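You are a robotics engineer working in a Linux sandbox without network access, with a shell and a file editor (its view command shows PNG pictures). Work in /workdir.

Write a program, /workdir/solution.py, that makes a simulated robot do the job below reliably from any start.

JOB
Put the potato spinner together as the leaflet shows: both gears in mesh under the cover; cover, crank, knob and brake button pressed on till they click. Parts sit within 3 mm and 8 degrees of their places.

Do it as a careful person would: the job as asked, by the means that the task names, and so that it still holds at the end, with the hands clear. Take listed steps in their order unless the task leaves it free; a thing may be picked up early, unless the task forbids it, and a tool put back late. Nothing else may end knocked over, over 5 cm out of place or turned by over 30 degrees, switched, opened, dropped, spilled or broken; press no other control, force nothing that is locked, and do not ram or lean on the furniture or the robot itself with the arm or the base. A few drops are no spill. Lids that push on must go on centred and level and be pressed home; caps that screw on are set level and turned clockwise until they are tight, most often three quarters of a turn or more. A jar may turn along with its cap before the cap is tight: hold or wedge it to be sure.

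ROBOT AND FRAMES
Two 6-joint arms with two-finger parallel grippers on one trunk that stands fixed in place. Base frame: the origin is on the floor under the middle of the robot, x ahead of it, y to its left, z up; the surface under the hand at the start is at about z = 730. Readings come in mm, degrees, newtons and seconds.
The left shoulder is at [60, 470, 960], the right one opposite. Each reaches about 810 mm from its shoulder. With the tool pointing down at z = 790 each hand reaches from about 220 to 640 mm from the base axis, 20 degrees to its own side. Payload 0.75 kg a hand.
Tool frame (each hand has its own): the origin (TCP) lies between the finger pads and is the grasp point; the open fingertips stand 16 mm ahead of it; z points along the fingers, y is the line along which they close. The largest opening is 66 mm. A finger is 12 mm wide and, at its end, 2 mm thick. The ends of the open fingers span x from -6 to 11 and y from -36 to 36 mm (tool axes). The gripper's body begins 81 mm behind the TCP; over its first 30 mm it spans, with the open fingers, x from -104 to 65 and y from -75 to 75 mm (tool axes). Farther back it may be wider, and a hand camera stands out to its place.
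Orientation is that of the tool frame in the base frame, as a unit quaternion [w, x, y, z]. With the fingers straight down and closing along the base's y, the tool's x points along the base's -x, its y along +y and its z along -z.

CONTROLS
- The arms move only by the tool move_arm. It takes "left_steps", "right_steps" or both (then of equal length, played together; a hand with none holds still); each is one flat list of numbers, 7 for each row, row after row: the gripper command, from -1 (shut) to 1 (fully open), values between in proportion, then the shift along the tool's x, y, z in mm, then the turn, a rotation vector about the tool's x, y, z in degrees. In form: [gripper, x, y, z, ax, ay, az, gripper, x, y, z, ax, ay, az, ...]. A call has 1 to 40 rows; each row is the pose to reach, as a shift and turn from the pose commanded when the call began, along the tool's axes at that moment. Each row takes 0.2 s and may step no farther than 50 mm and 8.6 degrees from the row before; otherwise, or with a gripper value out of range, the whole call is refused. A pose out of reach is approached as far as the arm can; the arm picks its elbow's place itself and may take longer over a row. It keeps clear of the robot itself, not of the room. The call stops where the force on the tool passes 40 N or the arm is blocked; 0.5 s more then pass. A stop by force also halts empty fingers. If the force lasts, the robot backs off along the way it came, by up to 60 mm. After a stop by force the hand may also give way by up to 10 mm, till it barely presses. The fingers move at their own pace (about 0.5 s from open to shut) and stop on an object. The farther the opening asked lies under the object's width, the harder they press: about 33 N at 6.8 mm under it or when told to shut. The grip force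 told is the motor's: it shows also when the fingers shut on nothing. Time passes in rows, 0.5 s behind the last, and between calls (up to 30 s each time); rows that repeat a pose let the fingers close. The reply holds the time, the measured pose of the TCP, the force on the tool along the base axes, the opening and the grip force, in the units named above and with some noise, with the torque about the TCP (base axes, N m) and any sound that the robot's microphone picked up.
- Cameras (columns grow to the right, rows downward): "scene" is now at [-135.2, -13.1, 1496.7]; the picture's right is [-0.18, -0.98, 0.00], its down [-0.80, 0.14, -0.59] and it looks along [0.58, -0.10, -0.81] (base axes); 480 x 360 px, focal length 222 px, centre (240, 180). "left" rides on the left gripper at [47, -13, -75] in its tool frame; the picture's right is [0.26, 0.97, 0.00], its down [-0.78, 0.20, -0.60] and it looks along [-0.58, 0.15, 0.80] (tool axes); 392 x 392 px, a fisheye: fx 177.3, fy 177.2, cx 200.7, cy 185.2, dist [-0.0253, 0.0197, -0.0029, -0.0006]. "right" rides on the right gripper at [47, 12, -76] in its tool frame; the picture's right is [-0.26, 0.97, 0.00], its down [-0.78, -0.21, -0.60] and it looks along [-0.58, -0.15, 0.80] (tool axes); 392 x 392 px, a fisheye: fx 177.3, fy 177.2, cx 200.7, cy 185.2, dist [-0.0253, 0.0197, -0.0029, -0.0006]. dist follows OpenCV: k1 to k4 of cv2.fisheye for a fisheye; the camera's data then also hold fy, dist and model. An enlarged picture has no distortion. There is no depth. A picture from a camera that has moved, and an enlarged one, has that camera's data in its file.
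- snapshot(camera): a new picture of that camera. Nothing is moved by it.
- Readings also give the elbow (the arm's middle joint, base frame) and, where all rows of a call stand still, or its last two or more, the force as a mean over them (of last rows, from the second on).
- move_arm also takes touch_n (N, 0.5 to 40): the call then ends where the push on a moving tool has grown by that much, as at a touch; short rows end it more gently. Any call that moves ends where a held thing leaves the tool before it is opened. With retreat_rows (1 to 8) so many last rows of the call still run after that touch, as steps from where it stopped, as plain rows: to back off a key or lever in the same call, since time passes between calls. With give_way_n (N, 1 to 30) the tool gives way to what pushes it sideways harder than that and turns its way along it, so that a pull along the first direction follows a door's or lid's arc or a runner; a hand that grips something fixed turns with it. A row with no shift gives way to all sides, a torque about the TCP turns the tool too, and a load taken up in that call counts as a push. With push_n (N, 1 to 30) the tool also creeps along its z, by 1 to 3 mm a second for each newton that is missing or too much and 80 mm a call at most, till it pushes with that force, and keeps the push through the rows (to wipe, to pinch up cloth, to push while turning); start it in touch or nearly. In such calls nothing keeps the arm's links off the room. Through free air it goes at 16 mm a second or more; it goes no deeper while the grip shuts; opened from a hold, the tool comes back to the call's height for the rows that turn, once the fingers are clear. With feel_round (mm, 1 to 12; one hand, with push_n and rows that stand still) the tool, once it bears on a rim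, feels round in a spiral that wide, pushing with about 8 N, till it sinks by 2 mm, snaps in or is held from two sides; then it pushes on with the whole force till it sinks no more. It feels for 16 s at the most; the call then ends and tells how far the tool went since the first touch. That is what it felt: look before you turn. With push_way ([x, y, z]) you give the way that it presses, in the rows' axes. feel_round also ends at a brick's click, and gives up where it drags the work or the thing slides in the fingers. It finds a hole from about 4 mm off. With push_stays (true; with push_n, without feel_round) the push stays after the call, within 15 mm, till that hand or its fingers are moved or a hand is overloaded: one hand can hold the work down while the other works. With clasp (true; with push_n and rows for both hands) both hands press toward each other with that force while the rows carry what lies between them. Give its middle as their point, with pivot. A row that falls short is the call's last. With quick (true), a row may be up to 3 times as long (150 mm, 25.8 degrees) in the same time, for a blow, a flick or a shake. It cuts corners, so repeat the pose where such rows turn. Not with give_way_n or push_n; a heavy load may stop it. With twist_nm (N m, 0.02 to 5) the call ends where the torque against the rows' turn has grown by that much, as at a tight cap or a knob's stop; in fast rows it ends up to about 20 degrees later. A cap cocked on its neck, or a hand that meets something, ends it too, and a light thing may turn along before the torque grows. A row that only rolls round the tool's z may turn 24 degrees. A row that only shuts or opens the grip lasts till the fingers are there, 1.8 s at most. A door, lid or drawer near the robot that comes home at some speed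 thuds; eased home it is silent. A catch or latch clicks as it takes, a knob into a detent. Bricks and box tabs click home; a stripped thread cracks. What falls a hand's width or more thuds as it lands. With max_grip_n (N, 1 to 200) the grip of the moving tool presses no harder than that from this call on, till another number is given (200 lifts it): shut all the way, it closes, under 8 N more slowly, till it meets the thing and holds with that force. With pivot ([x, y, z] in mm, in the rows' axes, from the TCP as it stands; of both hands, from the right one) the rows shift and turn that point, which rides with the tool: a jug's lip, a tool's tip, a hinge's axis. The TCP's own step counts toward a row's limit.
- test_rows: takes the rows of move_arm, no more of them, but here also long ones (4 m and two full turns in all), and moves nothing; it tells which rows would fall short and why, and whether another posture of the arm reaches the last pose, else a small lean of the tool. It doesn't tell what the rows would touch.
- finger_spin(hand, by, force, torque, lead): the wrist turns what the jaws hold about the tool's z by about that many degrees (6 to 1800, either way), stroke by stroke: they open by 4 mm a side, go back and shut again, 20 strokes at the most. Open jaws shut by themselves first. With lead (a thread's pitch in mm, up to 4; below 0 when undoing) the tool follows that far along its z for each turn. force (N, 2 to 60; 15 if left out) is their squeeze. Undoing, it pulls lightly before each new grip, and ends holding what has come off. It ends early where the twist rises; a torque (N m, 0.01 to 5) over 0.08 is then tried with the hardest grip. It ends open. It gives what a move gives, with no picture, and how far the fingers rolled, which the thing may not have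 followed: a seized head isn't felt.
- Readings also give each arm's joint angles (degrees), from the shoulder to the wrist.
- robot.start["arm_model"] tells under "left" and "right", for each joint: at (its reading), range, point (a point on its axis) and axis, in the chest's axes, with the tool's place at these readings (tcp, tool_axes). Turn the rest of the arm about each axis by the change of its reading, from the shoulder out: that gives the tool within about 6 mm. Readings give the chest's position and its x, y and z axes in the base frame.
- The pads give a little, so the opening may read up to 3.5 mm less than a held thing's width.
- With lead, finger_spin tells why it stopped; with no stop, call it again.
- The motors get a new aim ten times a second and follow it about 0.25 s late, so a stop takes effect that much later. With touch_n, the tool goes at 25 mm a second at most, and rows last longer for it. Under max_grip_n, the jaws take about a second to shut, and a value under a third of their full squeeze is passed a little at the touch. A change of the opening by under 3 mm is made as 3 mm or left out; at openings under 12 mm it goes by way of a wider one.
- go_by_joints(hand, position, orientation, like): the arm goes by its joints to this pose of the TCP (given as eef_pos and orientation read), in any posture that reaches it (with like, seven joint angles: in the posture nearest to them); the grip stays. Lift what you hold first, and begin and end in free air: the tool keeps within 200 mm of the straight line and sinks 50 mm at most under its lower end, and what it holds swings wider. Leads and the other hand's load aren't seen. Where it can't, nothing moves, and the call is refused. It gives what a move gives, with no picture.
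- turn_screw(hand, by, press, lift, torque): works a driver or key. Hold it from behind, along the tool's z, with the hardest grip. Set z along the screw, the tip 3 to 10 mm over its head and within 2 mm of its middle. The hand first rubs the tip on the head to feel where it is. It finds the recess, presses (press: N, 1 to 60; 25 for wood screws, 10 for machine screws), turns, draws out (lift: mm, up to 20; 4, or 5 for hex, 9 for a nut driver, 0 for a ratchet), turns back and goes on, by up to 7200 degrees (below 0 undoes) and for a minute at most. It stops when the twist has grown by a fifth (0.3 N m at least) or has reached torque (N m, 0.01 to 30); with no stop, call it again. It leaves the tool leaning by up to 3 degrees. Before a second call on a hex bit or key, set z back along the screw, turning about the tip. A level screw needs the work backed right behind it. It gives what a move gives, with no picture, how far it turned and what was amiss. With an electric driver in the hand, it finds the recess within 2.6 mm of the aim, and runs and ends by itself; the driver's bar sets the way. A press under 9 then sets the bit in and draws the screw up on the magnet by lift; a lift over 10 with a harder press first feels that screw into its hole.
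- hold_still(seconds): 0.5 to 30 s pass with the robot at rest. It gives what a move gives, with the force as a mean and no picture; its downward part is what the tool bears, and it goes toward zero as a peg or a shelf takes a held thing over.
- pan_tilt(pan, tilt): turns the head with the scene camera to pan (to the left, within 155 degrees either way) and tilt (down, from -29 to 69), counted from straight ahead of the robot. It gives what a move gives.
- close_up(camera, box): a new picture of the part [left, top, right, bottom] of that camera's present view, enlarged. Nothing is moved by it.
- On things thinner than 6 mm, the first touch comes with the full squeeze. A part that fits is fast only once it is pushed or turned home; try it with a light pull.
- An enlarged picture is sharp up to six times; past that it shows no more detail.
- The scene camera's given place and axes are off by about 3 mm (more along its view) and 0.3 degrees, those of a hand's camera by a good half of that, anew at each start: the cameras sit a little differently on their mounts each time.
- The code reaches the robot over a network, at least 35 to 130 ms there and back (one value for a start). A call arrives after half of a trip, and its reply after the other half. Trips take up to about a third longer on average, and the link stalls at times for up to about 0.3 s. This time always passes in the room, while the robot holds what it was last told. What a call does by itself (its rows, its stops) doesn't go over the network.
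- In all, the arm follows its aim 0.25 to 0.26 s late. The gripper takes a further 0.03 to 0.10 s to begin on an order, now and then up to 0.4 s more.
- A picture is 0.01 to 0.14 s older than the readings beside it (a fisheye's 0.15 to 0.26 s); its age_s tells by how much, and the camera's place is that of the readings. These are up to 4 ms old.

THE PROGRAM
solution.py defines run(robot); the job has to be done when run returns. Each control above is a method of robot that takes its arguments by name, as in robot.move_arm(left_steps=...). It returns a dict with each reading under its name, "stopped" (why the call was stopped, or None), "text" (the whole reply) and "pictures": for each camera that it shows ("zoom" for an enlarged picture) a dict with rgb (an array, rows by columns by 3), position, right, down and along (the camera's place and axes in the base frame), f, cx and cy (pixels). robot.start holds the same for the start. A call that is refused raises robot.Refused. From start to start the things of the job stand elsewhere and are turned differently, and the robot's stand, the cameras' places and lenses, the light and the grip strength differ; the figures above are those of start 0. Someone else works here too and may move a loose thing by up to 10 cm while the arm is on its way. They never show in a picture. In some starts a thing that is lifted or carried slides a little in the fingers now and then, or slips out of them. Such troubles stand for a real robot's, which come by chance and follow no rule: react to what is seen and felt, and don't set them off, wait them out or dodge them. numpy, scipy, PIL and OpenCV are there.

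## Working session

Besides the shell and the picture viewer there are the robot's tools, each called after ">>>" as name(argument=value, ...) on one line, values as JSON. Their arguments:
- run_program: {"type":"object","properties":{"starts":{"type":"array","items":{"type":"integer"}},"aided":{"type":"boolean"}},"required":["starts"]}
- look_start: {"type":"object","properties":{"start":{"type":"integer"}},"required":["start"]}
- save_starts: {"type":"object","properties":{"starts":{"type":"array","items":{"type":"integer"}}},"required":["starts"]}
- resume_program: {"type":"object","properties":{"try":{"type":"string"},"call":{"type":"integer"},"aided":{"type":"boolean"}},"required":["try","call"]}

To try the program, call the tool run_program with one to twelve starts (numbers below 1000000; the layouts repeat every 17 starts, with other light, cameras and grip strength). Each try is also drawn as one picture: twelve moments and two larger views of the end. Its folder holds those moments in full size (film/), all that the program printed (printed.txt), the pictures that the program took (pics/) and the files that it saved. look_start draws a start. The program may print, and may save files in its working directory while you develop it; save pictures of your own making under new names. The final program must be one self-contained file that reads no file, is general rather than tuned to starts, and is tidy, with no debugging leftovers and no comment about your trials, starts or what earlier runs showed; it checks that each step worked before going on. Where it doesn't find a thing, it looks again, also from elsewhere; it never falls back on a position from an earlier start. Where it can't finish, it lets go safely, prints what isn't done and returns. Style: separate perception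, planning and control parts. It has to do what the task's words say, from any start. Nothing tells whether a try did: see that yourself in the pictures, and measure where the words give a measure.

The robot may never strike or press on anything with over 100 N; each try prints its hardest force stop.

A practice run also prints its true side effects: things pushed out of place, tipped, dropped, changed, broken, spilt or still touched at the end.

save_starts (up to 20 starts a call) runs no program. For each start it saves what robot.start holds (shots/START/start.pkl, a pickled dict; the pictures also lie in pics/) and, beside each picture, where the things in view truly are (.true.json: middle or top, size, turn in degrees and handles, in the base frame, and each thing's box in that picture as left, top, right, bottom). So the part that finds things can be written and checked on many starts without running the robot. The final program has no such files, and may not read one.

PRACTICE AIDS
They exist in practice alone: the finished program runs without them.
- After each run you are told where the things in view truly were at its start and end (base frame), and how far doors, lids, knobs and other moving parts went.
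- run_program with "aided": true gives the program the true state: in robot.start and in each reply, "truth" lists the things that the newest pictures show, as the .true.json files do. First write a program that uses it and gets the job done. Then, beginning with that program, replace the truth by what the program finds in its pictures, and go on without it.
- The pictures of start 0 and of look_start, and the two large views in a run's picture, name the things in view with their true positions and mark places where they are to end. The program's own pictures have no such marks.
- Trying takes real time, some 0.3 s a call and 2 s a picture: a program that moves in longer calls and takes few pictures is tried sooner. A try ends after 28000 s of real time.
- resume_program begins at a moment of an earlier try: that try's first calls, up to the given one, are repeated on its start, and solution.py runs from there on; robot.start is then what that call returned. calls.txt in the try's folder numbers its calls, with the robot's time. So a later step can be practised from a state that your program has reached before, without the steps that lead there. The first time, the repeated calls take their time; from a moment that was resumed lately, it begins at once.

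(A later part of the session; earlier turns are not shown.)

>>> run_program(starts=[233,224,230,217,232,251,252,253,254,256,260,262], aided=true)

```text
start 233: the program ran to its end; ended at 1244 s after 1020 calls; force stops 0; side effects: none; picture: runs/050_start233/film.png
truly, at the start (base frame, mm): spinner bowl middle [494.0, 43.0, 777.0], turned -16.0 degrees; spinner basket middle [541.0, 292.0, 782.0], turned -173.0 degrees; spinner lid middle [547.0, -232.0, 749.0], turned -11.0 degrees; small gear middle [250.0, 91.0, 738.0], turned 13.0 degrees; large gear middle [273.0, 229.0, 747.0], turned -75.0 degrees; gear cover middle [280.0, 346.0, 742.0], turned -150.0 degrees; spinner crank middle [316.0, -205.0, 744.0], turned 37.0 degrees; crank knob middle [316.0, 7.0, 743.0], turned -144.0 degrees; brake button middle [306.0, 114.0, 742.0], turned 27.0 degrees; yellow silk gerbera middle [385.0, -462.0, 759.0], turned 106.0 degrees; yellow silk gerbera middle [495.0, -462.0, 759.0], turned 106.0 degrees; wooden flower rest middle [440.0, -492.0, 746.0], turned -90.0 degrees
truly, at the end (base frame, mm): spinner bowl middle [377.0, -32.0, 777.0], turned -100.0 degrees; spinner basket middle [377.0, -32.0, 793.0], turned 66.0 degrees; spinner lid middle [378.0, -33.0, 835.0], turned 160.0 degrees; gear cover middle [349.0, -23.0, 841.0], turned 161.0 degrees; spinner crank middle [314.0, -11.0, 868.0], turned 162.0 degrees; crank knob middle [289.0, -3.0, 882.0], turned 4.0 degrees; brake button middle [410.0, 22.0, 841.0], turned 22.0 degrees; yellow silk gerbera middle [330.0, -522.0, 759.0], turned -74.0 degrees; yellow silk gerbera middle [385.0, -462.0, 759.0], turned 106.0 degrees; yellow silk gerbera middle [440.0, -522.0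, 759.0], turned -74.0 degrees; wooden flower rest middle [440.0, -492.0, 746.0], turned -90.0 degrees; yellow silk gerbera middle [495.0, -462.0, 759.0], turned 106.0 degrees; yellow silk gerbera middle [550.0, -522.0, 759.0], turned -74.0 degrees; marble foot middle [450.0, -735.0, 745.0], turned 0.0 degrees
Setback: the large gear is not where it was.
The spinner is together.

start 224: the program ran to its end; ended at 1419 s after 1111 calls; force stops 0; side effects: none; picture: runs/050_start224/film.png
truly, at the start (base frame, mm): spinner bowl middle [452.0, 112.0, 777.0], turned 102.0 degrees; spinner basket middle [487.0, 378.0, 782.0], turned 125.0 degrees; spinner lid middle [462.0, -144.0, 749.0], turned -96.0 degrees; small gear middle [247.0, -98.0, 738.0], turned -44.0 degrees; large gear middle [273.0, 96.0, 747.0], turned 93.0 degrees; gear cover middle [231.0, 267.0, 742.0], turned 86.0 degrees; spinner crank middle [310.0, -76.0, 744.0], turned 109.0 degrees; crank knob middle [321.0, -231.0, 743.0], turned -9.0 degrees; brake button middle [306.0, 246.0, 742.0], turned 177.0 degrees; yellow silk gerbera middle [335.0, -412.0, 759.0], turned 106.0 degrees; yellow silk gerbera middle [445.0, -412.0, 759.0], turned 106.0 degrees; spinner leaflet middle [715.0, 68.0, 863.0], turned -91.0 degrees
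truly, at the end (base frame, mm): spinner bowl middle [353.0, 53.0, 777.0], turned 108.0 degrees; spinner basket middle [353.0, 52.0, 793.0], turned 169.0 degrees; spinner lid middle [354.0, 52.0, 835.0], turned 68.0 degrees; gear cover middle [365.0, 80.0, 841.0], turned 69.0 degrees; spinner crank middle [378.0, 115.0, 868.0], turned 71.0 degrees; crank knob middle [387.0, 139.0, 882.0], turned -97.0 degrees; brake button middle [407.0, 18.0, 841.0], turned -17.0 degrees; yellow silk gerbera middle [280.0, -472.0, 759.0], turned -74.0 degrees; yellow silk gerbera middle [390.0, -472.0, 759.0], turned -74.0 degrees; wooden flower rest middle [390.0, -442.0, 746.0], turned -90.0 degrees; yellow silk gerbera middle [335.0, -412.0, 759.0], turned 106.0 degrees; yellow silk gerbera middle [500.0, -472.0, 759.0], turned -74.0 degrees; yellow silk gerbera middle [445.0, -412.0, 759.0], turned 106.0 degrees; marble foot middle [400.0, -685.0, 745.0], turned 0.0 degrees; glass flower tube middle [330.0, -828.0, 785.0], turned -90.0 degrees; glass flower tube middle [270.0, -828.0, 785.0], turned -90.0 degrees
The spinner is together.

start 230: the program ran to its end; ended at 1274 s after 956 calls; force stops 0; side effects: none; picture: runs/050_start230/film.png
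truly, at the start (base frame, mm): spinner bowl middle [507.0, 53.0, 777.0], turned -19.0 degrees; spinner basket middle [542.0, 286.0, 782.0], turned -88.0 degrees; spinner lid middle [531.0, -196.0, 749.0], turned -91.0 degrees; small gear middle [314.0, -341.0, 738.0], turned -12.0 degrees; large gear middle [313.0, 159.0, 747.0], turned -49.0 degrees; gear cover middle [321.0, 302.0, 742.0], turned -151.0 degrees; spinner crank middle [340.0, -154.0, 744.0], turned -105.0 degrees; crank knob middle [348.0, 42.0, 743.0], turned 100.0 degrees; brake button middle [362.0, -277.0, 742.0], turned -96.0 degrees; yellow silk gerbera middle [385.0, -462.0, 759.0], turned 106.0 degrees; yellow silk gerbera middle [495.0, -462.0, 759.0], turned 106.0 degrees; spinner leaflet middle [767.0, 77.0, 863.0], turned -94.0 degrees
truly, at the end (base frame, mm): spinner bowl middle [413.0, 7.0, 777.0], turned -100.0 degrees; spinner basket middle [413.0, 6.0, 793.0], turned 178.0 degrees; spinner lid middle [413.0, 7.0, 835.0], turned -4.0 degrees; gear cover middle [443.0, 4.0, 841.0], turned -2.0 degrees; spinner crank middle [480.0, 3.0, 868.0], turned -1.0 degrees; crank knob middle [506.0, 2.0, 882.0], turned -119.0 degrees; brake button middle [396.0, -54.0, 841.0], turned 144.0 degrees; yellow silk gerbera middle [330.0, -522.0, 759.0], turned -74.0 degrees; yellow silk gerbera middle [385.0, -462.0, 759.0], turned 106.0 degrees; yellow silk gerbera middle [440.0, -522.0, 759.0], turned -74.0 degrees; wooden flower rest middle [440.0, -492.0, 746.0], turned -90.0 degrees; yellow silk gerbera middle [495.0, -462.0, 759.0], turned 106.0 degrees; yellow silk gerbera middle [550.0, -522.0, 759.0], turned -74.0 degrees; marble foot middle [450.0, -735.0, 745.0], turned 0.0 degrees
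The spinner is together.

start 217: the program ran to its end; ended at 1283 s after 1049 calls; force stops 0; side effects: none; picture: runs/050_start217/film.png
truly, at the start (base frame, mm): spinner bowl middle [572.0, -8.0, 777.0], turned -83.0 degrees; spinner basket middle [555.0, 221.0, 782.0], turned -102.0 degrees; spinner lid middle [577.0, -226.0, 749.0], turned 93.0 degrees; small gear middle [420.0, 16.0, 738.0], turned 101.0 degrees; large gear middle [378.0, 100.0, 747.0], turned -89.0 degrees; gear cover middle [367.0, 256.0, 742.0], turned 18.0 degrees; spinner crank middle [382.0, -116.0, 744.0], turned 78.0 degrees; crank knob middle [379.0, -286.0, 743.0], turned 174.0 degrees; brake button middle [395.0, -357.0, 742.0], turned -48.0 degrees; yellow silk gerbera middle [435.0, -512.0, 759.0], turned 106.0 degrees; yellow silk gerbera middle [545.0, -512.0, 759.0], turned 106.0 degrees; wooden flower rest middle [490.0, -542.0, 746.0], turned -90.0 degrees
truly, at the end (base frame, mm): spinner bowl middle [388.0, -8.0, 777.0], turned -133.0 degrees; spinner basket middle [388.0, -9.0, 793.0], turned 160.0 degrees; spinner lid middle [389.0, -9.0, 835.0], turned 70.0 degrees; gear cover middle [400.0, 19.0, 841.0], turned 72.0 degrees; spinner crank middle [412.0, 54.0, 868.0], turned 70.0 degrees; crank knob middle [421.0, 78.0, 882.0], turned -79.0 degrees; brake button middle [443.0, -42.0, 841.0], turned 94.0 degrees; yellow silk gerbera middle [435.0, -512.0, 759.0], turned 106.0 degrees; yellow silk gerbera middle [380.0, -572.0, 759.0], turned -74.0 degrees; wooden flower rest middle [490.0, -542.0, 746.0], turned -90.0 degrees; yellow silk gerbera middle [490.0, -572.0, 759.0], turned -74.0 degrees; yellow silk gerbera middle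 [545.0, -512.0, 759.0], turned 106.0 degrees; yellow silk gerbera middle [600.0, -572.0, 759.0], turned -74.0 degrees
Setback: the basket is not where it was.
The spinner is together.

start 232: the program ran to its end; ended at 1254 s after 1036 calls; force stops 0; side effects: none; picture: runs/050_start232/film.png
truly, at the start (base frame, mm): spinner bowl middle [473.0, 71.0, 777.0], turned -92.0 degrees; spinner basket middle [515.0, 314.0, 782.0], turned -133.0 degrees; spinner lid middle [473.0, -141.0, 749.0], turned -92.0 degrees; small gear middle [321.0, -181.0, 738.0], turned 8.0 degrees; large gear middle [313.0, 114.0, 747.0], turned 143.0 degrees; gear cover middle [305.0, 332.0, 742.0], turned -44.0 degrees; spinner crank middle [298.0, -54.0, 744.0], turned 154.0 degrees; crank knob middle [328.0, -241.0, 743.0], turned 8.0 degrees; brake button middle [544.0, -338.0, 742.0], turned -100.0 degrees; yellow silk gerbera middle [385.0, -462.0, 759.0], turned 106.0 degrees; yellow silk gerbera middle [495.0, -462.0, 759.0], turned 106.0 degrees; wooden flower rest middle [440.0, -492.0, 746.0], turned -90.0 degrees; yellow silk gerbera middle [330.0, -522.0, 759.0], turned -74.0 degrees; yellow silk gerbera middle [440.0, -522.0, 759.0], turned -74.0 degrees
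truly, at the end (base frame, mm): spinner bowl middle [342.0, 46.0, 777.0], turned -86.0 degrees; spinner basket middle [342.0, 46.0, 793.0], turned -139.0 degrees; spinner lid middle [342.0, 47.0, 835.0], turned 42.0 degrees; gear cover middle [365.0, 67.0, 841.0], turned 42.0 degrees; spinner crank middle [392.0, 92.0, 868.0], turned 41.0 degrees; crank knob middle [412.0, 109.0, 882.0], turned -164.0 degrees; brake button middle [375.0, -7.0, 841.0], turned -135.0 degrees; yellow silk gerbera middle [330.0, -522.0, 759.0], turned -74.0 degrees; yellow silk gerbera middle [385.0, -462.0, 759.0], turned 106.0 degrees; yellow silk gerbera middle [440.0, -522.0, 759.0], turned -74.0 degrees; wooden flower rest middle [440.0, -492.0, 746.0], turned -90.0 degrees; yellow silk gerbera middle [495.0, -462.0, 759.0], turned 106.0 degrees; yellow silk gerbera middle [550.0, -522.0, 759.0], turned -74.0 degrees; marble foot middle [450.0, -735.0, 745.0], turned 0.0 degrees
Setback: the bowl is not where it was.
Setback: the bowl has slid too far in the fingers.
The spinner is together.

start 251: the program ran to its end; ended at 1143 s after 947 calls; force stops 0; side effects: none; picture: runs/050_start251/film.png
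truly, at the start (base frame, mm): spinner bowl middle [572.0, -8.0, 777.0], turned -83.0 degrees; spinner basket middle [555.0, 221.0, 782.0], turned -102.0 degrees; spinner lid middle [577.0, -226.0, 749.0], turned 93.0 degrees; small gear middle [420.0, 15.0, 738.0], turned 101.0 degrees; large gear middle [378.0, 100.0, 747.0], turned -89.0 degrees; gear cover middle [367.0, 256.0, 742.0], turned 18.0 degrees; spinner crank middle [382.0, -116.0, 744.0], turned 78.0 degrees; crank knob middle [378.0, -287.0, 743.0], turned 174.0 degrees; brake button middle [395.0, -357.0, 742.0], turned -48.0 degrees; yellow silk gerbera middle [435.0, -512.0, 759.0], turned 106.0 degrees; yellow silk gerbera middle [545.0, -512.0, 759.0], turned 106.0 degrees; wooden flower rest middle [490.0, -542.0, 746.0], turned -90.0 degrees; yellow silk gerbera middle [490.0, -572.0, 759.0], turned -74.0 degrees; yellow silk gerbera middle [380.0, -572.0, 759.0], turned -74.0 degrees; yellow silk gerbera middle [600.0, -572.0, 759.0], turned -74.0 degrees
truly, at the end (base frame, mm): spinner bowl middle [400.0, -2.0, 777.0], turned -82.0 degrees; spinner basket middle [400.0, -3.0, 793.0], turned -111.0 degrees; spinner lid middle [401.0, -3.0, 835.0], turned 69.0 degrees; gear cover middle [412.0, 25.0, 841.0], turned 71.0 degrees; spinner crank middle [425.0, 60.0, 868.0], turned 70.0 degrees; crank knob middle [434.0, 84.0, 882.0], turned -100.0 degrees; brake button middle [455.0, -37.0, 841.0], turned 96.0 degrees; yellow silk gerbera middle [435.0, -512.0, 759.0], turned 106.0 degrees; yellow silk gerbera middle [380.0, -572.0, 759.0], turned -74.0 degrees; wooden flower rest middle [490.0, -542.0, 746.0], turned -90.0 degrees; yellow silk gerbera middle [490.0, -572.0, 759.0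], turned -74.0 degrees; yellow silk gerbera middle [545.0, -512.0, 759.0], turned 106.0 degrees; yellow silk gerbera middle [600.0, -572.0, 759.0], turned -74.0 degrees
Setback: the large gear is not where it was.
The spinner is together.

start 252: the program ran to its end; ended at 1346 s after 1021 calls; force stops 0; side effects: none; picture: runs/050_start252/film.png
truly, at the start (base frame, mm): spinner bowl middle [558.0, 82.0, 777.0], turned -128.0 degrees; spinner basket middle [591.0, 338.0, 782.0], turned -160.0 degrees; spinner lid middle [593.0, -210.0, 749.0], turned -100.0 degrees; small gear middle [443.0, -162.0, 738.0], turned -163.0 degrees; large gear middle [352.0, 92.0, 747.0], turned 41.0 degrees; gear cover middle [382.0, 290.0, 742.0], turned 169.0 degrees; spinner crank middle [425.0, -289.0, 744.0], turned -5.0 degrees; crank knob middle [410.0, -78.0, 743.0], turned 179.0 degrees; brake button middle [328.0, -65.0, 742.0], turned -50.0 degrees; yellow silk gerbera middle [435.0, -462.0, 759.0], turned 106.0 degrees; yellow silk gerbera middle [545.0, -462.0, 759.0], turned 106.0 degrees
truly, at the end (base frame, mm): spinner bowl middle [393.0, 77.0, 777.0], turned -133.0 degrees; spinner basket middle [394.0, 77.0, 793.0], turned 109.0 degrees; spinner lid middle [395.0, 77.0, 835.0], turned 20.0 degrees; gear cover middle [423.0, 87.0, 841.0], turned 21.0 degrees; spinner crank middle [458.0, 101.0, 868.0], turned 21.0 degrees; crank knob middle [482.0, 111.0, 882.0], turned -133.0 degrees; brake button middle [405.0, 15.0, 841.0], turned -132.0 degrees; yellow silk gerbera middle [380.0, -522.0, 759.0], turned -74.0 degrees; yellow silk gerbera middle [435.0, -462.0, 759.0], turned 106.0 degrees; yellow silk gerbera middle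 [490.0, -522.0, 759.0], turned -74.0 degrees; wooden flower rest middle [490.0, -492.0, 746.0], turned -90.0 degrees; yellow silk gerbera middle [545.0, -462.0, 759.0], turned 106.0 degrees; yellow silk gerbera middle [600.0, -522.0, 759.0], turned -74.0 degrees; marble foot middle [500.0, -735.0, 745.0], turned 0.0 degrees
The spinner is together.

start 253: the program ran to its end; ended at 635 s after 471 calls; force stops 0; side effects: none; picture: runs/050_start253/film.png
truly, at the start (base frame, mm): spinner bowl middle [495.0, 51.0, 777.0], turned 110.0 degrees; spinner basket middle [520.0, 350.0, 782.0], turned -180.0 degrees; spinner lid middle [536.0, -234.0, 749.0], turned 13.0 degrees; small gear middle [314.0, -64.0, 738.0], turned 12.0 degrees; large gear middle [304.0, 132.0, 747.0], turned -92.0 degrees; gear cover middle [341.0, 298.0, 742.0], turned 163.0 degrees; spinner crank middle [306.0, 30.0, 744.0], turned 141.0 degrees; crank knob middle [279.0, -195.0, 743.0], turned -142.0 degrees; brake button middle [377.0, -140.0, 742.0], turned -9.0 degrees; yellow silk gerbera middle [385.0, -462.0, 759.0], turned 106.0 degrees; yellow silk gerbera middle [495.0, -462.0, 759.0], turned 106.0 degrees
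truly, at the end (base frame, mm): spinner bowl middle [533.0, 12.0, 777.0], turned 33.0 degrees; spinner basket middle [534.0, 11.0, 793.0], turned 100.0 degrees; spinner lid middle [534.0, 11.0, 835.0], turned 100.0 degrees; small gear middle [534.0, 11.0, 840.0], turned 98.0 degrees; large gear middle [526.0, 55.0, 849.0], turned 11.0 degrees; gear cover middle [341.0, 298.0, 742.0], turned 163.0 degrees; spinner crank middle [306.0, 30.0, 744.0], turned 141.0 degrees; crank knob middle [279.0, -195.0, 743.0], turned -142.0 degrees; brake button middle [377.0, -140.0, 742.0], turned -9.0 degrees; yellow silk gerbera middle [330.0, -522.0, 759.0], turned -74.0 degrees; yellow silk gerbera middle [385.0, -462.0, 759.0], turned 106.0 degrees; yellow silk gerbera middle [440.0, -522.0, 759.0], turned -74.0 degrees; wooden flower rest middle [440.0, -492.0, 746.0], turned -90.0 degrees; yellow silk gerbera middle [495.0, -462.0, 759.0], turned 106.0 degrees; yellow silk gerbera middle [550.0, -522.0, 759.0], turned -74.0 degrees; marble foot middle [450.0, -735.0, 745.0], turned 0.0 degrees
Setback: the bowl is not where it was.
Setback: there is no way to get hold of the cover.
Setback: there is no way to get hold of the cover.
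Setback: there is no way to get hold of the cover.
Setback: there is no way to get hold of the cover.
Setback: there is no way to get hold of the cover.
Setback: there is no way to get hold of the cover.
Setback: there is no way to get hold of the cover.
Setback: there is no way to get hold of the cover.
Giving up: there is no way to get hold of the cover.
Not done: the cover is not on; the crank is not on; the knob is not on; the brake button is not on.

start 254: the program ran to its end; ended at 1429 s after 1142 calls; force stops 0; side effects: none; picture: runs/050_start254/film.png
truly, at the start (base frame, mm): spinner bowl middle [541.0, 146.0, 777.0], turned 165.0 degrees; spinner basket middle [571.0, 362.0, 782.0], turned -88.0 degrees; spinner lid middle [552.0, -106.0, 749.0], turned -76.0 degrees; small gear middle [377.0, -76.0, 738.0], turned 10.0 degrees; large gear middle [366.0, 232.0, 747.0], turned -93.0 degrees; gear cover middle [405.0, 395.0, 742.0], turned 78.0 degrees; spinner crank middle [341.0, -5.0, 744.0], turned 23.0 degrees; crank knob middle [343.0, -180.0, 743.0], turned 74.0 degrees; brake button middle [384.0, 118.0, 742.0], turned -162.0 degrees; yellow silk gerbera middle [435.0, -362.0, 759.0], turned 106.0 degrees; yellow silk gerbera middle [545.0, -362.0, 759.0], turned 106.0 degrees; wooden flower rest middle [490.0, -392.0, 746.0], turned -90.0 degrees
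truly, at the end (base frame, mm): spinner bowl middle [389.0, 40.0, 777.0], turned -153.0 degrees; spinner basket middle [389.0, 40.0, 793.0], turned -41.0 degrees; spinner lid middle [390.0, 40.0, 835.0], turned 48.0 degrees; gear cover middle [410.0, 63.0, 841.0], turned 50.0 degrees; spinner crank middle [434.0, 91.0, 868.0], turned 50.0 degrees; crank knob middle [451.0, 110.0, 882.0], turned -155.0 degrees; brake button middle [428.0, -10.0, 841.0], turned -169.0 degrees; yellow silk gerbera middle [380.0, -422.0, 759.0], turned -74.0 degrees; yellow silk gerbera middle [490.0, -422.0, 759.0], turned -74.0 degrees; yellow silk gerbera middle [435.0, -362.0, 759.0], turned 106.0 degrees; wooden flower rest middle [490.0, -392.0, 746.0], turned -90.0 degrees; marble foot middle [500.0, -635.0, 745.0], turned 0.0 degrees; glass flower tube middle [370.0, -778.0, 785.0], turned -90.0 degrees; yellow silk gerbera middle [600.0, -422.0, 759.0], turned -74.0 degrees; glass flower tube middle [430.0, -778.0, 785.0], turned -90.0 degrees; yellow silk gerbera middle [545.0, -362.0, 759.0], turned 106.0 degrees
Setback: the cover has fallen out of the fingers.
The spinner is together.

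start 256: the program ran to its end; ended at 1264 s after 1036 calls; force stops 0; side effects: none; picture: runs/050_start256/film.png
truly, at the start (base frame, mm): spinner bowl middle [471.0, 127.0, 777.0], turned -173.0 degrees; spinner basket middle [466.0, 387.0, 782.0], turned -101.0 degrees; spinner lid middle [415.0, -139.0, 749.0], turned 107.0 degrees; small gear middle [221.0, 50.0, 738.0], turned 173.0 degrees; large gear middle [269.0, 261.0, 747.0], turned 61.0 degrees; gear cover middle [247.0, 430.0, 742.0], turned -96.0 degrees; spinner crank middle [254.0, -166.0, 744.0], turned 90.0 degrees; crank knob middle [282.0, 84.0, 743.0], turned -81.0 degrees; brake button middle [236.0, -77.0, 742.0], turned 115.0 degrees; yellow silk gerbera middle [335.0, -362.0, 759.0], turned 106.0 degrees; spinner leaflet middle [691.0, 171.0, 863.0], turned -91.0 degrees; yellow silk gerbera middle [445.0, -362.0, 759.0], turned 106.0 degrees
truly, at the end (base frame, mm): spinner bowl middle [325.0, 63.0, 777.0], turned -118.0 degrees; spinner basket middle [325.0, 64.0, 793.0], turned -81.0 degrees; spinner lid middle [325.0, 65.0, 835.0], turned 40.0 degrees; gear cover middle [349.0, 84.0, 841.0], turned 41.0 degrees; spinner crank middle [378.0, 107.0, 868.0], turned 39.0 degrees; crank knob middle [398.0, 123.0, 882.0], turned -31.0 degrees; brake button middle [356.0, 9.0, 841.0], turned 12.0 degrees; yellow silk gerbera middle [280.0, -422.0, 759.0], turned -74.0 degrees; yellow silk gerbera middle [390.0, -422.0, 759.0], turned -74.0 degrees; wooden flower rest middle [390.0, -392.0, 746.0], turned -90.0 degrees; yellow silk gerbera middle [500.0, -422.0, 759.0], turned -74.0 degrees; yellow silk gerbera middle [335.0, -362.0, 759.0], turned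 106.0 degrees; marble foot middle [400.0, -635.0, 745.0], turned 0.0 degrees; yellow silk gerbera middle [445.0, -362.0, 759.0], turned 106.0 degrees; glass flower tube middle [330.0, -778.0, 785.0], turned -90.0 degrees; glass flower tube middle [270.0, -778.0, 785.0], turned -90.0 degrees
Setback: the knob is not where it was.
The spinner is together.

start 260: the program ran to its end; ended at 1233 s after 971 calls; force stops 0; side effects: none; picture: runs/050_start260/film.png
truly, at the start (base frame, mm): spinner bowl middle [596.0, 103.0, 777.0], turned -89.0 degrees; spinner basket middle [615.0, 367.0, 782.0], turned -10.0 degrees; spinner lid middle [654.0, -156.0, 749.0], turned -90.0 degrees; small gear middle [414.0, -150.0, 738.0], turned 76.0 degrees; large gear middle [406.0, 105.0, 747.0], turned 157.0 degrees; gear cover middle [454.0, 336.0, 742.0], turned 100.0 degrees; spinner crank middle [490.0, -65.0, 744.0], turned -153.0 degrees; crank knob middle [510.0, -258.0, 743.0], turned -93.0 degrees; brake button middle [497.0, -162.0, 742.0], turned -177.0 degrees; yellow silk gerbera middle [485.0, -412.0, 759.0], turned 106.0 degrees; yellow silk gerbera middle [595.0, -412.0, 759.0], turned 106.0 degrees
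truly, at the end (base frame, mm): spinner bowl middle [448.0, 6.0, 777.0], turned -152.0 degrees; spinner basket middle [449.0, 6.0, 793.0], turned -93.0 degrees; spinner lid middle [450.0, 7.0, 835.0], turned -89.0 degrees; small gear middle [450.0, 7.0, 840.0], turned -4.0 degrees; large gear middle [451.0, -39.0, 849.0], turned 3.0 degrees; gear cover middle [451.0, -23.0, 841.0], turned -90.0 degrees; spinner crank middle [452.0, -61.0, 868.0], turned -87.0 degrees; crank knob middle [453.0, -86.0, 882.0], turned -97.0 degrees; brake button middle [388.0, 18.0, 841.0], turned 66.0 degrees; yellow silk gerbera middle [430.0, -472.0, 759.0], turned -74.0 degrees; yellow silk gerbera middle [485.0, -412.0, 759.0], turned 106.0 degrees; yellow silk gerbera middle [540.0, -472.0, 759.0], turned -74.0 degrees; wooden flower rest middle [540.0, -442.0, 746.0], turned -90.0 degrees; yellow silk gerbera middle [595.0, -412.0, 759.0], turned 106.0 degrees; marble foot middle [550.0, -685.0, 745.0], turned 0.0 degrees; yellow silk gerbera middle [650.0, -472.0, 759.0], turned -74.0 degrees
The spinner is together.

start 262: the program ran to its end; ended at 1260 s after 1051 calls; force stops 0; side effects: none; picture: runs/050_start262/film.png
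truly, at the start (base frame, mm): spinner bowl middle [578.0, 76.0, 777.0], turned -86.0 degrees; spinner basket middle [573.0, 362.0, 782.0], turned -93.0 degrees; spinner lid middle [540.0, -177.0, 749.0], turned -168.0 degrees; small gear middle [569.0, 219.0, 738.0], turned 133.0 degrees; large gear middle [422.0, 133.0, 747.0], turned -178.0 degrees; gear cover middle [374.0, 268.0, 742.0], turned 130.0 degrees; spinner crank middle [334.0, -143.0, 744.0], turned -52.0 degrees; crank knob middle [348.0, 55.0, 743.0], turned -95.0 degrees; brake button middle [304.0, 166.0, 742.0], turned 21.0 degrees; yellow silk gerbera middle [435.0, -412.0, 759.0], turned 106.0 degrees; yellow silk gerbera middle [545.0, -412.0, 759.0], turned 106.0 degrees; wooden flower rest middle [490.0, -442.0, 746.0], turned -90.0 degrees
truly, at the end (base frame, mm): spinner bowl middle [393.0, 19.0, 777.0], turned -172.0 degrees; spinner basket middle [393.0, 19.0, 793.0], turned 150.0 degrees; spinner lid middle [394.0, 19.0, 835.0], turned -120.0 degrees; gear cover middle [379.0, -8.0, 841.0], turned -121.0 degrees; spinner crank middle [360.0, -40.0, 868.0], turned -119.0 degrees; crank knob middle [348.0, -62.0, 882.0], turned -165.0 degrees; brake button middle [347.0, 60.0, 840.0], turned -37.0 degrees; yellow silk gerbera middle [380.0, -472.0, 759.0], turned -74.0 degrees; yellow silk gerbera middle [490.0, -472.0, 759.0], turned -74.0 degrees; yellow silk gerbera middle [435.0, -412.0, 759.0], turned 106.0 degrees; wooden flower rest middle [490.0, -442.0, 746.0], turned -90.0 degrees; yellow silk gerbera middle [545.0, -412.0, 759.0], turned 106.0 degrees; marble foot middle [500.0, -685.0, 745.0], turned 0.0 degrees; yellow silk gerbera middle [600.0, -472.0, 759.0],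 turned -74.0 degrees; glass flower tube middle [370.0, -828.0, 785.0], turned -90.0 degrees; glass flower tube middle [430.0, -828.0, 785.0], turned -90.0 degrees
The spinner is together.
```

```bash
cd /workdir; ls dev | head -100; wc -l src/*
```

```text
PP.pkl
__pycache__
build.py
bv.pkl
cal.pkl
data.py
dbg.py
e1.py
e2.py
e50.py
e51.py
e52.py
e53.py
e54.py
e55.py
e56.py
e57.py
e58.py
e59.py
e60.py
e61.py
ed.py
ends.py
ex.py
fake.py
final_042.py
final_047.py
final_048.py
final_049.py
final_050.py
hooks.py
init1.pkl
lg.sh
lib0.py
lint.py
maps.py
models0.py
models1.py
models2.py
out.txt
pfit.py
rec.py
s_a.py
s_b.py
s_drop.py
s_flip.py
s_lid.py
s_off.py
s_top.py
sheet.py
st.py
t1.py
t10.py
t11.py
t12.py
t13.py
t14.py
t15.py
t16.py
t17.py
t18.py
t19.py
t2.py
t20.py
t21.py
t22.py
t23.py
t24.py
t3.py
t30.py
t31.py
t32.py
t33.py
t34.py
t35.py
t36.py
t4.py
t40.py
t41.py
t42.py
t43.py
t44.py
t45.py
t46.py
t47.py
t48.py
t49.py
t5.py
t50.py
t51.py
t52.py
t53.py
t54.py
t55.py
t56.py
t57.py
t58.py
t59.py
t6.py
t60.py
      0 src/__pycache__
     89 src/a_geometry.py
    120 src/b_shapes.py
    233 src/c_fit.py
    179 src/d_parts.py
     55 src/e_linkage.py
    136 src/f_space.py
    172 src/g_sight.py
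    126 src/g_survey.py
    191 src/h_arm.py
      7 src/header.txt
    141 src/i_plan.py
    252 src/j_hand.py
    379 src/k_job.py
   2080 totalwc: src/__pycache__: Is a directory
```

```bash
cd /workdir; ls runs | tail -15; cat runs/050_start253/out.txt | cut -c1-200 | tail -80
```

```text
049_start233
049_start238
049_start239
050_start217
050_start224
050_start230
050_start232
050_start233
050_start251
050_start252
050_start253
050_start254
050_start256
050_start260
050_start262
      . 335 [ 0.8  0.5 -3.2  0.3 -0.2  0.3] F [-1.  0.  2.] b -1
      . 336 [ 0.1  0.5 -2.2  0.4 -0.   0.2] F [ 1. -1.  3.] b -0
      . 337 [-0.7  1.1 -2.2  0.6  0.2  0.3] F [-0. -0.  6.] b 2
      . 338 [-0.1 -0.1 -2.2  0.5  0.4  0.1] F [-9.  9.  6.] b 2
      . 339 [-0.2  0.1 -2.   0.3  0.3  0.2] F [-12.  11.   8.] b 4
340 l held small gear v78 score 0.74 n 932 [533.9   4.5 832.9] tilt [-0.1  0.1] yaw -80.1 d [-0.6 -0.   0.6  0.2  0.2  0. ] gap 32.2
   INSERTED small gear [ 0.5 -1.2  2.6 -0.1 -0.1 -0.1]
350 l sight lid v79 score 0.75 n 454 share 0.97 [534.9   4.3 826.8] tilt [-0.1  0.6] yaw 100.9 d [ 1.4 -1.4 -0.6 -0.6  0.   0.3]
      key [0.8  0.29 0.28]
351 l sight small gear v80 score 0.76 n 1022 share 1.00 [532.7   6.4 833.3] tilt [ 0.1 -0. ] yaw 100.0 d [-2.2  2.1  3.6  0.6  0.  -0.3]
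   REVIEW small gear [-2.2  2.1  3.6  0.6  0.  -0.3] bowl [531, 11] y34 t0 z730 | basket [532, 11] y101 t0 z741 | lid [532, 11] y103 t0 z816 | small gear [532, 12] y101 t0 z832
== checkpoint 351 small gear []
358 LOOK v81 t 457 cpu 33
MOVE large gear left final w20 1.6 [309.3 130.6 761.1] tilt [-17.6  -8.1] yaw 24.4 > [524.7  51.  861.3] tilt [ 12.9 -14.7] yaw 131.3
361 l sight lid v82 score 0.75 n 712 share 0.90 [533.8   4.5 827.8] tilt [-0.  -0.1] yaw 101.4 d [-1.1  0.2 -1.2  0.1 -0.   0.5]
      -> [533.8   4.5 827.9] tilt [-0. -0.] yaw 101.4 err [-2.3  0.6 -0.6  4.2 -2.8 -4.1 -2.4  1.   0.1  0.1 -0.1 -0. ]
      key [0.78 0.34 0.23 0.21 0.27 0.36]
364 l sight large gear v83 score 0.80 n 889 share 1.00 [308.5 129.7 730.6] tilt [-0.   0.1] yaw -3.7 d [ 1.3  0.1 -1.4 -0.1  0.2  1.9]
      -> [308.3 129.6 730.6] tilt [-0.   0.1] yaw -3.7 err [-2.3  0.6 -0.6  4.2 -2.8 -4.1 -2.4  1.2  0.3  0.1 -0.1 -0. ]
374 l sight large gear v84 score 0.76 n 1094 share 0.94 [307.7 129.6 730.2] tilt [-0.1  0.1] yaw -3.7 d [-0.6  0.  -0.4  0.1 -0.1 -0. ]
      -> [307.7 129.6 730.2] tilt [-0.1  0.1] yaw -3.7 err [-2.3  0.6 -0.6  4.2 -2.7 -4.2 -2.4  1.2  0.3  0.1 -0.1 -0.1]
   down [-0.2  0.7  0.6 -0.1 -0.4  0.4] [-5.  4.  3.]
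   gap 18.7
390 l held large gear v85 score 0.73 n 872 [310.  127.2 753.7] tilt [-0.6  0.6] yaw 176.2 d [ 0.6 -1.2  0.7 -0.  -0.   0.1] gap 18.7
393 l held large gear v86 score 0.73 n 876 [520.9  50.6 902.2] tilt [0.2 0.2] yaw -78.0 d [-0.8  0.8 -0.5 -0.1  0.1  0. ] gap 18.7
402 l sight lid v87 score 0.77 n 246 share 0.31 [533.7   4.7 827.4] tilt [-0.1  0.2] yaw 99.1 d [-0.1  0.2 -0.5 -0.3 -0.1 -2.2]
      -> [533.7   4.7 827.5] tilt [-0.1  0.2] yaw 99.1 err [-2.3  0.5 -0.5  4.2 -2.7 -4.2 -2.4  1.2  0.3  0.1 -0.1 -0.1]
403 l held large gear v88 score 0.75 n 874 [525.4  49.4 862. ] tilt [ 0.2 -0.2] yaw -78.2 d [-0.  -0.1  0.1 -0.   0.  -0. ] gap 18.7
      . 403 [  1.    0.5 -31.4  -0.2  -0.2  -2.3] F [-1.  2.  1.] b -3
      . 404 [ -0.1   1.8 -31.8   0.1   0.3  -0.5] F [ 0. -2.  2.] b -2
      . 405 [ -0.1   1.6 -28.1   0.1   0.4  -0.4] F [ 2. -3.  2.] b -2
      . 406 [  0.1  -0.2 -24.3  -0.    0.2  -0.4] F [ 2. -4.  2.] b -2
      . 407 [ -0.   -0.1 -23.3  -0.    0.2  -0.4] F [-4.  1.  2.] b -2
      . 408 [ -0.2  -0.1 -21.3   0.1   0.4  -0.3] F [ 0. -1.  2.] b -2
      . 409 [ -0.7   0.3 -19.6   0.1   0.4  -0.5] F [-1. -1.  2.] b -1
      . 410 [  0.    1.3 -18.1   0.5   0.3  -0.5] F [ 4. -5.  7.] b 3
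      . 411 [  1.7  -0.9 -11.9  -0.1  -0.3   0.1] F [-7.  4.  0.] b -3
      . 412 [  1.4  -1.1 -10.7  -0.   -0.3   0.3] F [-4.  3.  2.] b -1
      . 413 [ 1.9 -1.6 -4.5 -0.3 -0.6  0.2] F [-8.  7.  0.] b -3
      . 414 [ 0.7 -1.  -1.6 -0.6 -0.6  0.3] F [-13.  10.  -0.] b -4
      . 415 [-2.5 -0.3 -1.3 -0.3  0.2  0.1] F [ 3. -1.  5.] b 1
      . 416 [-0.1  0.1 -1.3  0.   0.1 -0.1] F [ 4. -1.  8.] b 4
417 l held large gear v89 score 0.76 n 874 [529.1  48.9 831.7] tilt [ 0.  -0.1] yaw -80.3 d [ 0.   0.1 -0.1  0.1  0.1  0.1] gap 18.7
   INSERTED large gear [ 2.6 -1.1  1.2  0.1  0.   0.2]
427 l sight lid v90 score 0.75 n 1120 share 0.92 [536.3   4.  827.3] tilt [ 0.2 -0.2] yaw 98.9 d [ 2.6 -0.7 -0.2  0.5  0.3 -0.3]
      key [0.7  0.37 0.25 0.22 0.25 0.36]
428 l sight large gear v91 score 0.77 n 1130 share 1.00 [528.8  49.3 832.3] tilt [0.2 0.1] yaw 99.3 d [-0.5  0.1  1.6 -0.6 -0.2  0. ]
   REVIEW large gear [-0.5  0.1  1.6 -0.6 -0.2  0. ] bowl [533, 12] y33 t0 z730 | basket [534, 11] y100 t0 z741 | lid [534, 11] y100 t0 z816 | small gear [534, 11] y98 t0 z832 | large gear [526, 55] y
== checkpoint 428 large gear []
430 LOOK v92 t 540 cpu 36
MOVE cover NONE
SETBACK 430 there is no way to get hold of the cover || bowl [533, 12] y33 t0 z730 | basket [534, 11] y100 t0 z741 | lid [534, 11] y100 t0 z816 | small gear [534, 11] y98 t0 z832 | large gear [526, 55
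431 LOOK v93 t 540 cpu 38
MOVE cover NONE
SETBACK 431 there is no way to get hold of the cover || bowl [533, 12] y33 t0 z730 | basket [534, 11] y100 t0 z741 | lid [534, 11] y100 t0 z816 | small gear [534, 11] y98 t0 z832 | large gear [526, 55
432 LOOK v94 t 540 cpu 39
435 left recognise cover v95 score 0.78 n 270 share 1.00 [334.  299.9 728.3] tilt [0. 0.] yaw 161.6
MOVE cover NONE
SETBACK 435 there is no way to get hold of the cover || bowl [533, 12] y33 t0 z730 | basket [534, 11] y100 t0 z741 | lid [534, 11] y100 t0 z816 | small gear [534, 11] y98 t0 z832 | large gear [526, 55
437 LOOK v96 t 554 cpu 41
441 left recognise cover v97 score 0.79 n 253 share 1.00 [334.4 300.1 728.2] tilt [-0.  0.] yaw 161.6
MOVE cover NONE
SETBACK 441 there is no way to get hold of the cover || bowl [533, 12] y33 t0 z730 | basket [534, 11] y100 t0 z741 | lid [534, 11] y100 t0 z816 | small gear [534, 11] y98 t0 z832 | large gear [526, 55
444 LOOK v98 t 567 cpu 43
448 left recognise cover v99 score 0.78 n 290 share 1.00 [334.1 300.4 728.5] tilt [ 0.3 -0.1] yaw 161.9
MOVE cover NONE
SETBACK 448 there is no way to get hold of the cover || bowl [533, 12] y33 t0 z730 | basket [534, 11] y100 t0 z741 | lid [534, 11] y100 t0 z816 | small gear [534, 11] y98 t0 z832 | large gear [526, 55
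451 LOOK v100 t 583 cpu 45
455 left recognise cover v101 score 0.80 n 274 share 1.00 [333.9 300.4 728.3] tilt [ 0.4 -0.1] yaw 162.0
MOVE cover NONE
SETBACK 455 there is no way to get hold of the cover || bowl [533, 12] y33 t0 z730 | basket [534, 11] y100 t0 z741 | lid [534, 11] y100 t0 z816 | small gear [534, 11] y98 t0 z832 | large gear [526, 55
458 LOOK v102 t 600 cpu 47
462 left recognise cover v103 score 0.79 n 275 share 1.00 [333.9 300.1 728.3] tilt [ 0.4 -0.1] yaw 162.0
MOVE cover NONE
SETBACK 462 there is no way to get hold of the cover || bowl [533, 12] y33 t0 z730 | basket [534, 11] y100 t0 z741 | lid [534, 11] y100 t0 z816 | small gear [534, 11] y98 t0 z832 | large gear [526, 55
465 LOOK v104 t 618 cpu 49
469 left recognise cover v105 score 0.79 n 274 share 1.00 [333.8 300.1 728.4] tilt [0.4 0. ] yaw 162.0
MOVE cover NONE
SETBACK 469 there is no way to get hold of the cover || bowl [533, 12] y33 t0 z730 | basket [534, 11] y100 t0 z741 | lid [534, 11] y100 t0 z816 | small gear [534, 11] y98 t0 z832 | large gear [526, 55
END 471 t 635 cpu 51 MB 322 bowl [533, 12] y33 t0 z730 | basket [534, 11] y100 t0 z741 | lid [534, 11] y100 t0 z816 | small gear [534, 11] y98 t0 z832 | large gear [526, 55] y11 t0 z832 | cover [341, 
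```

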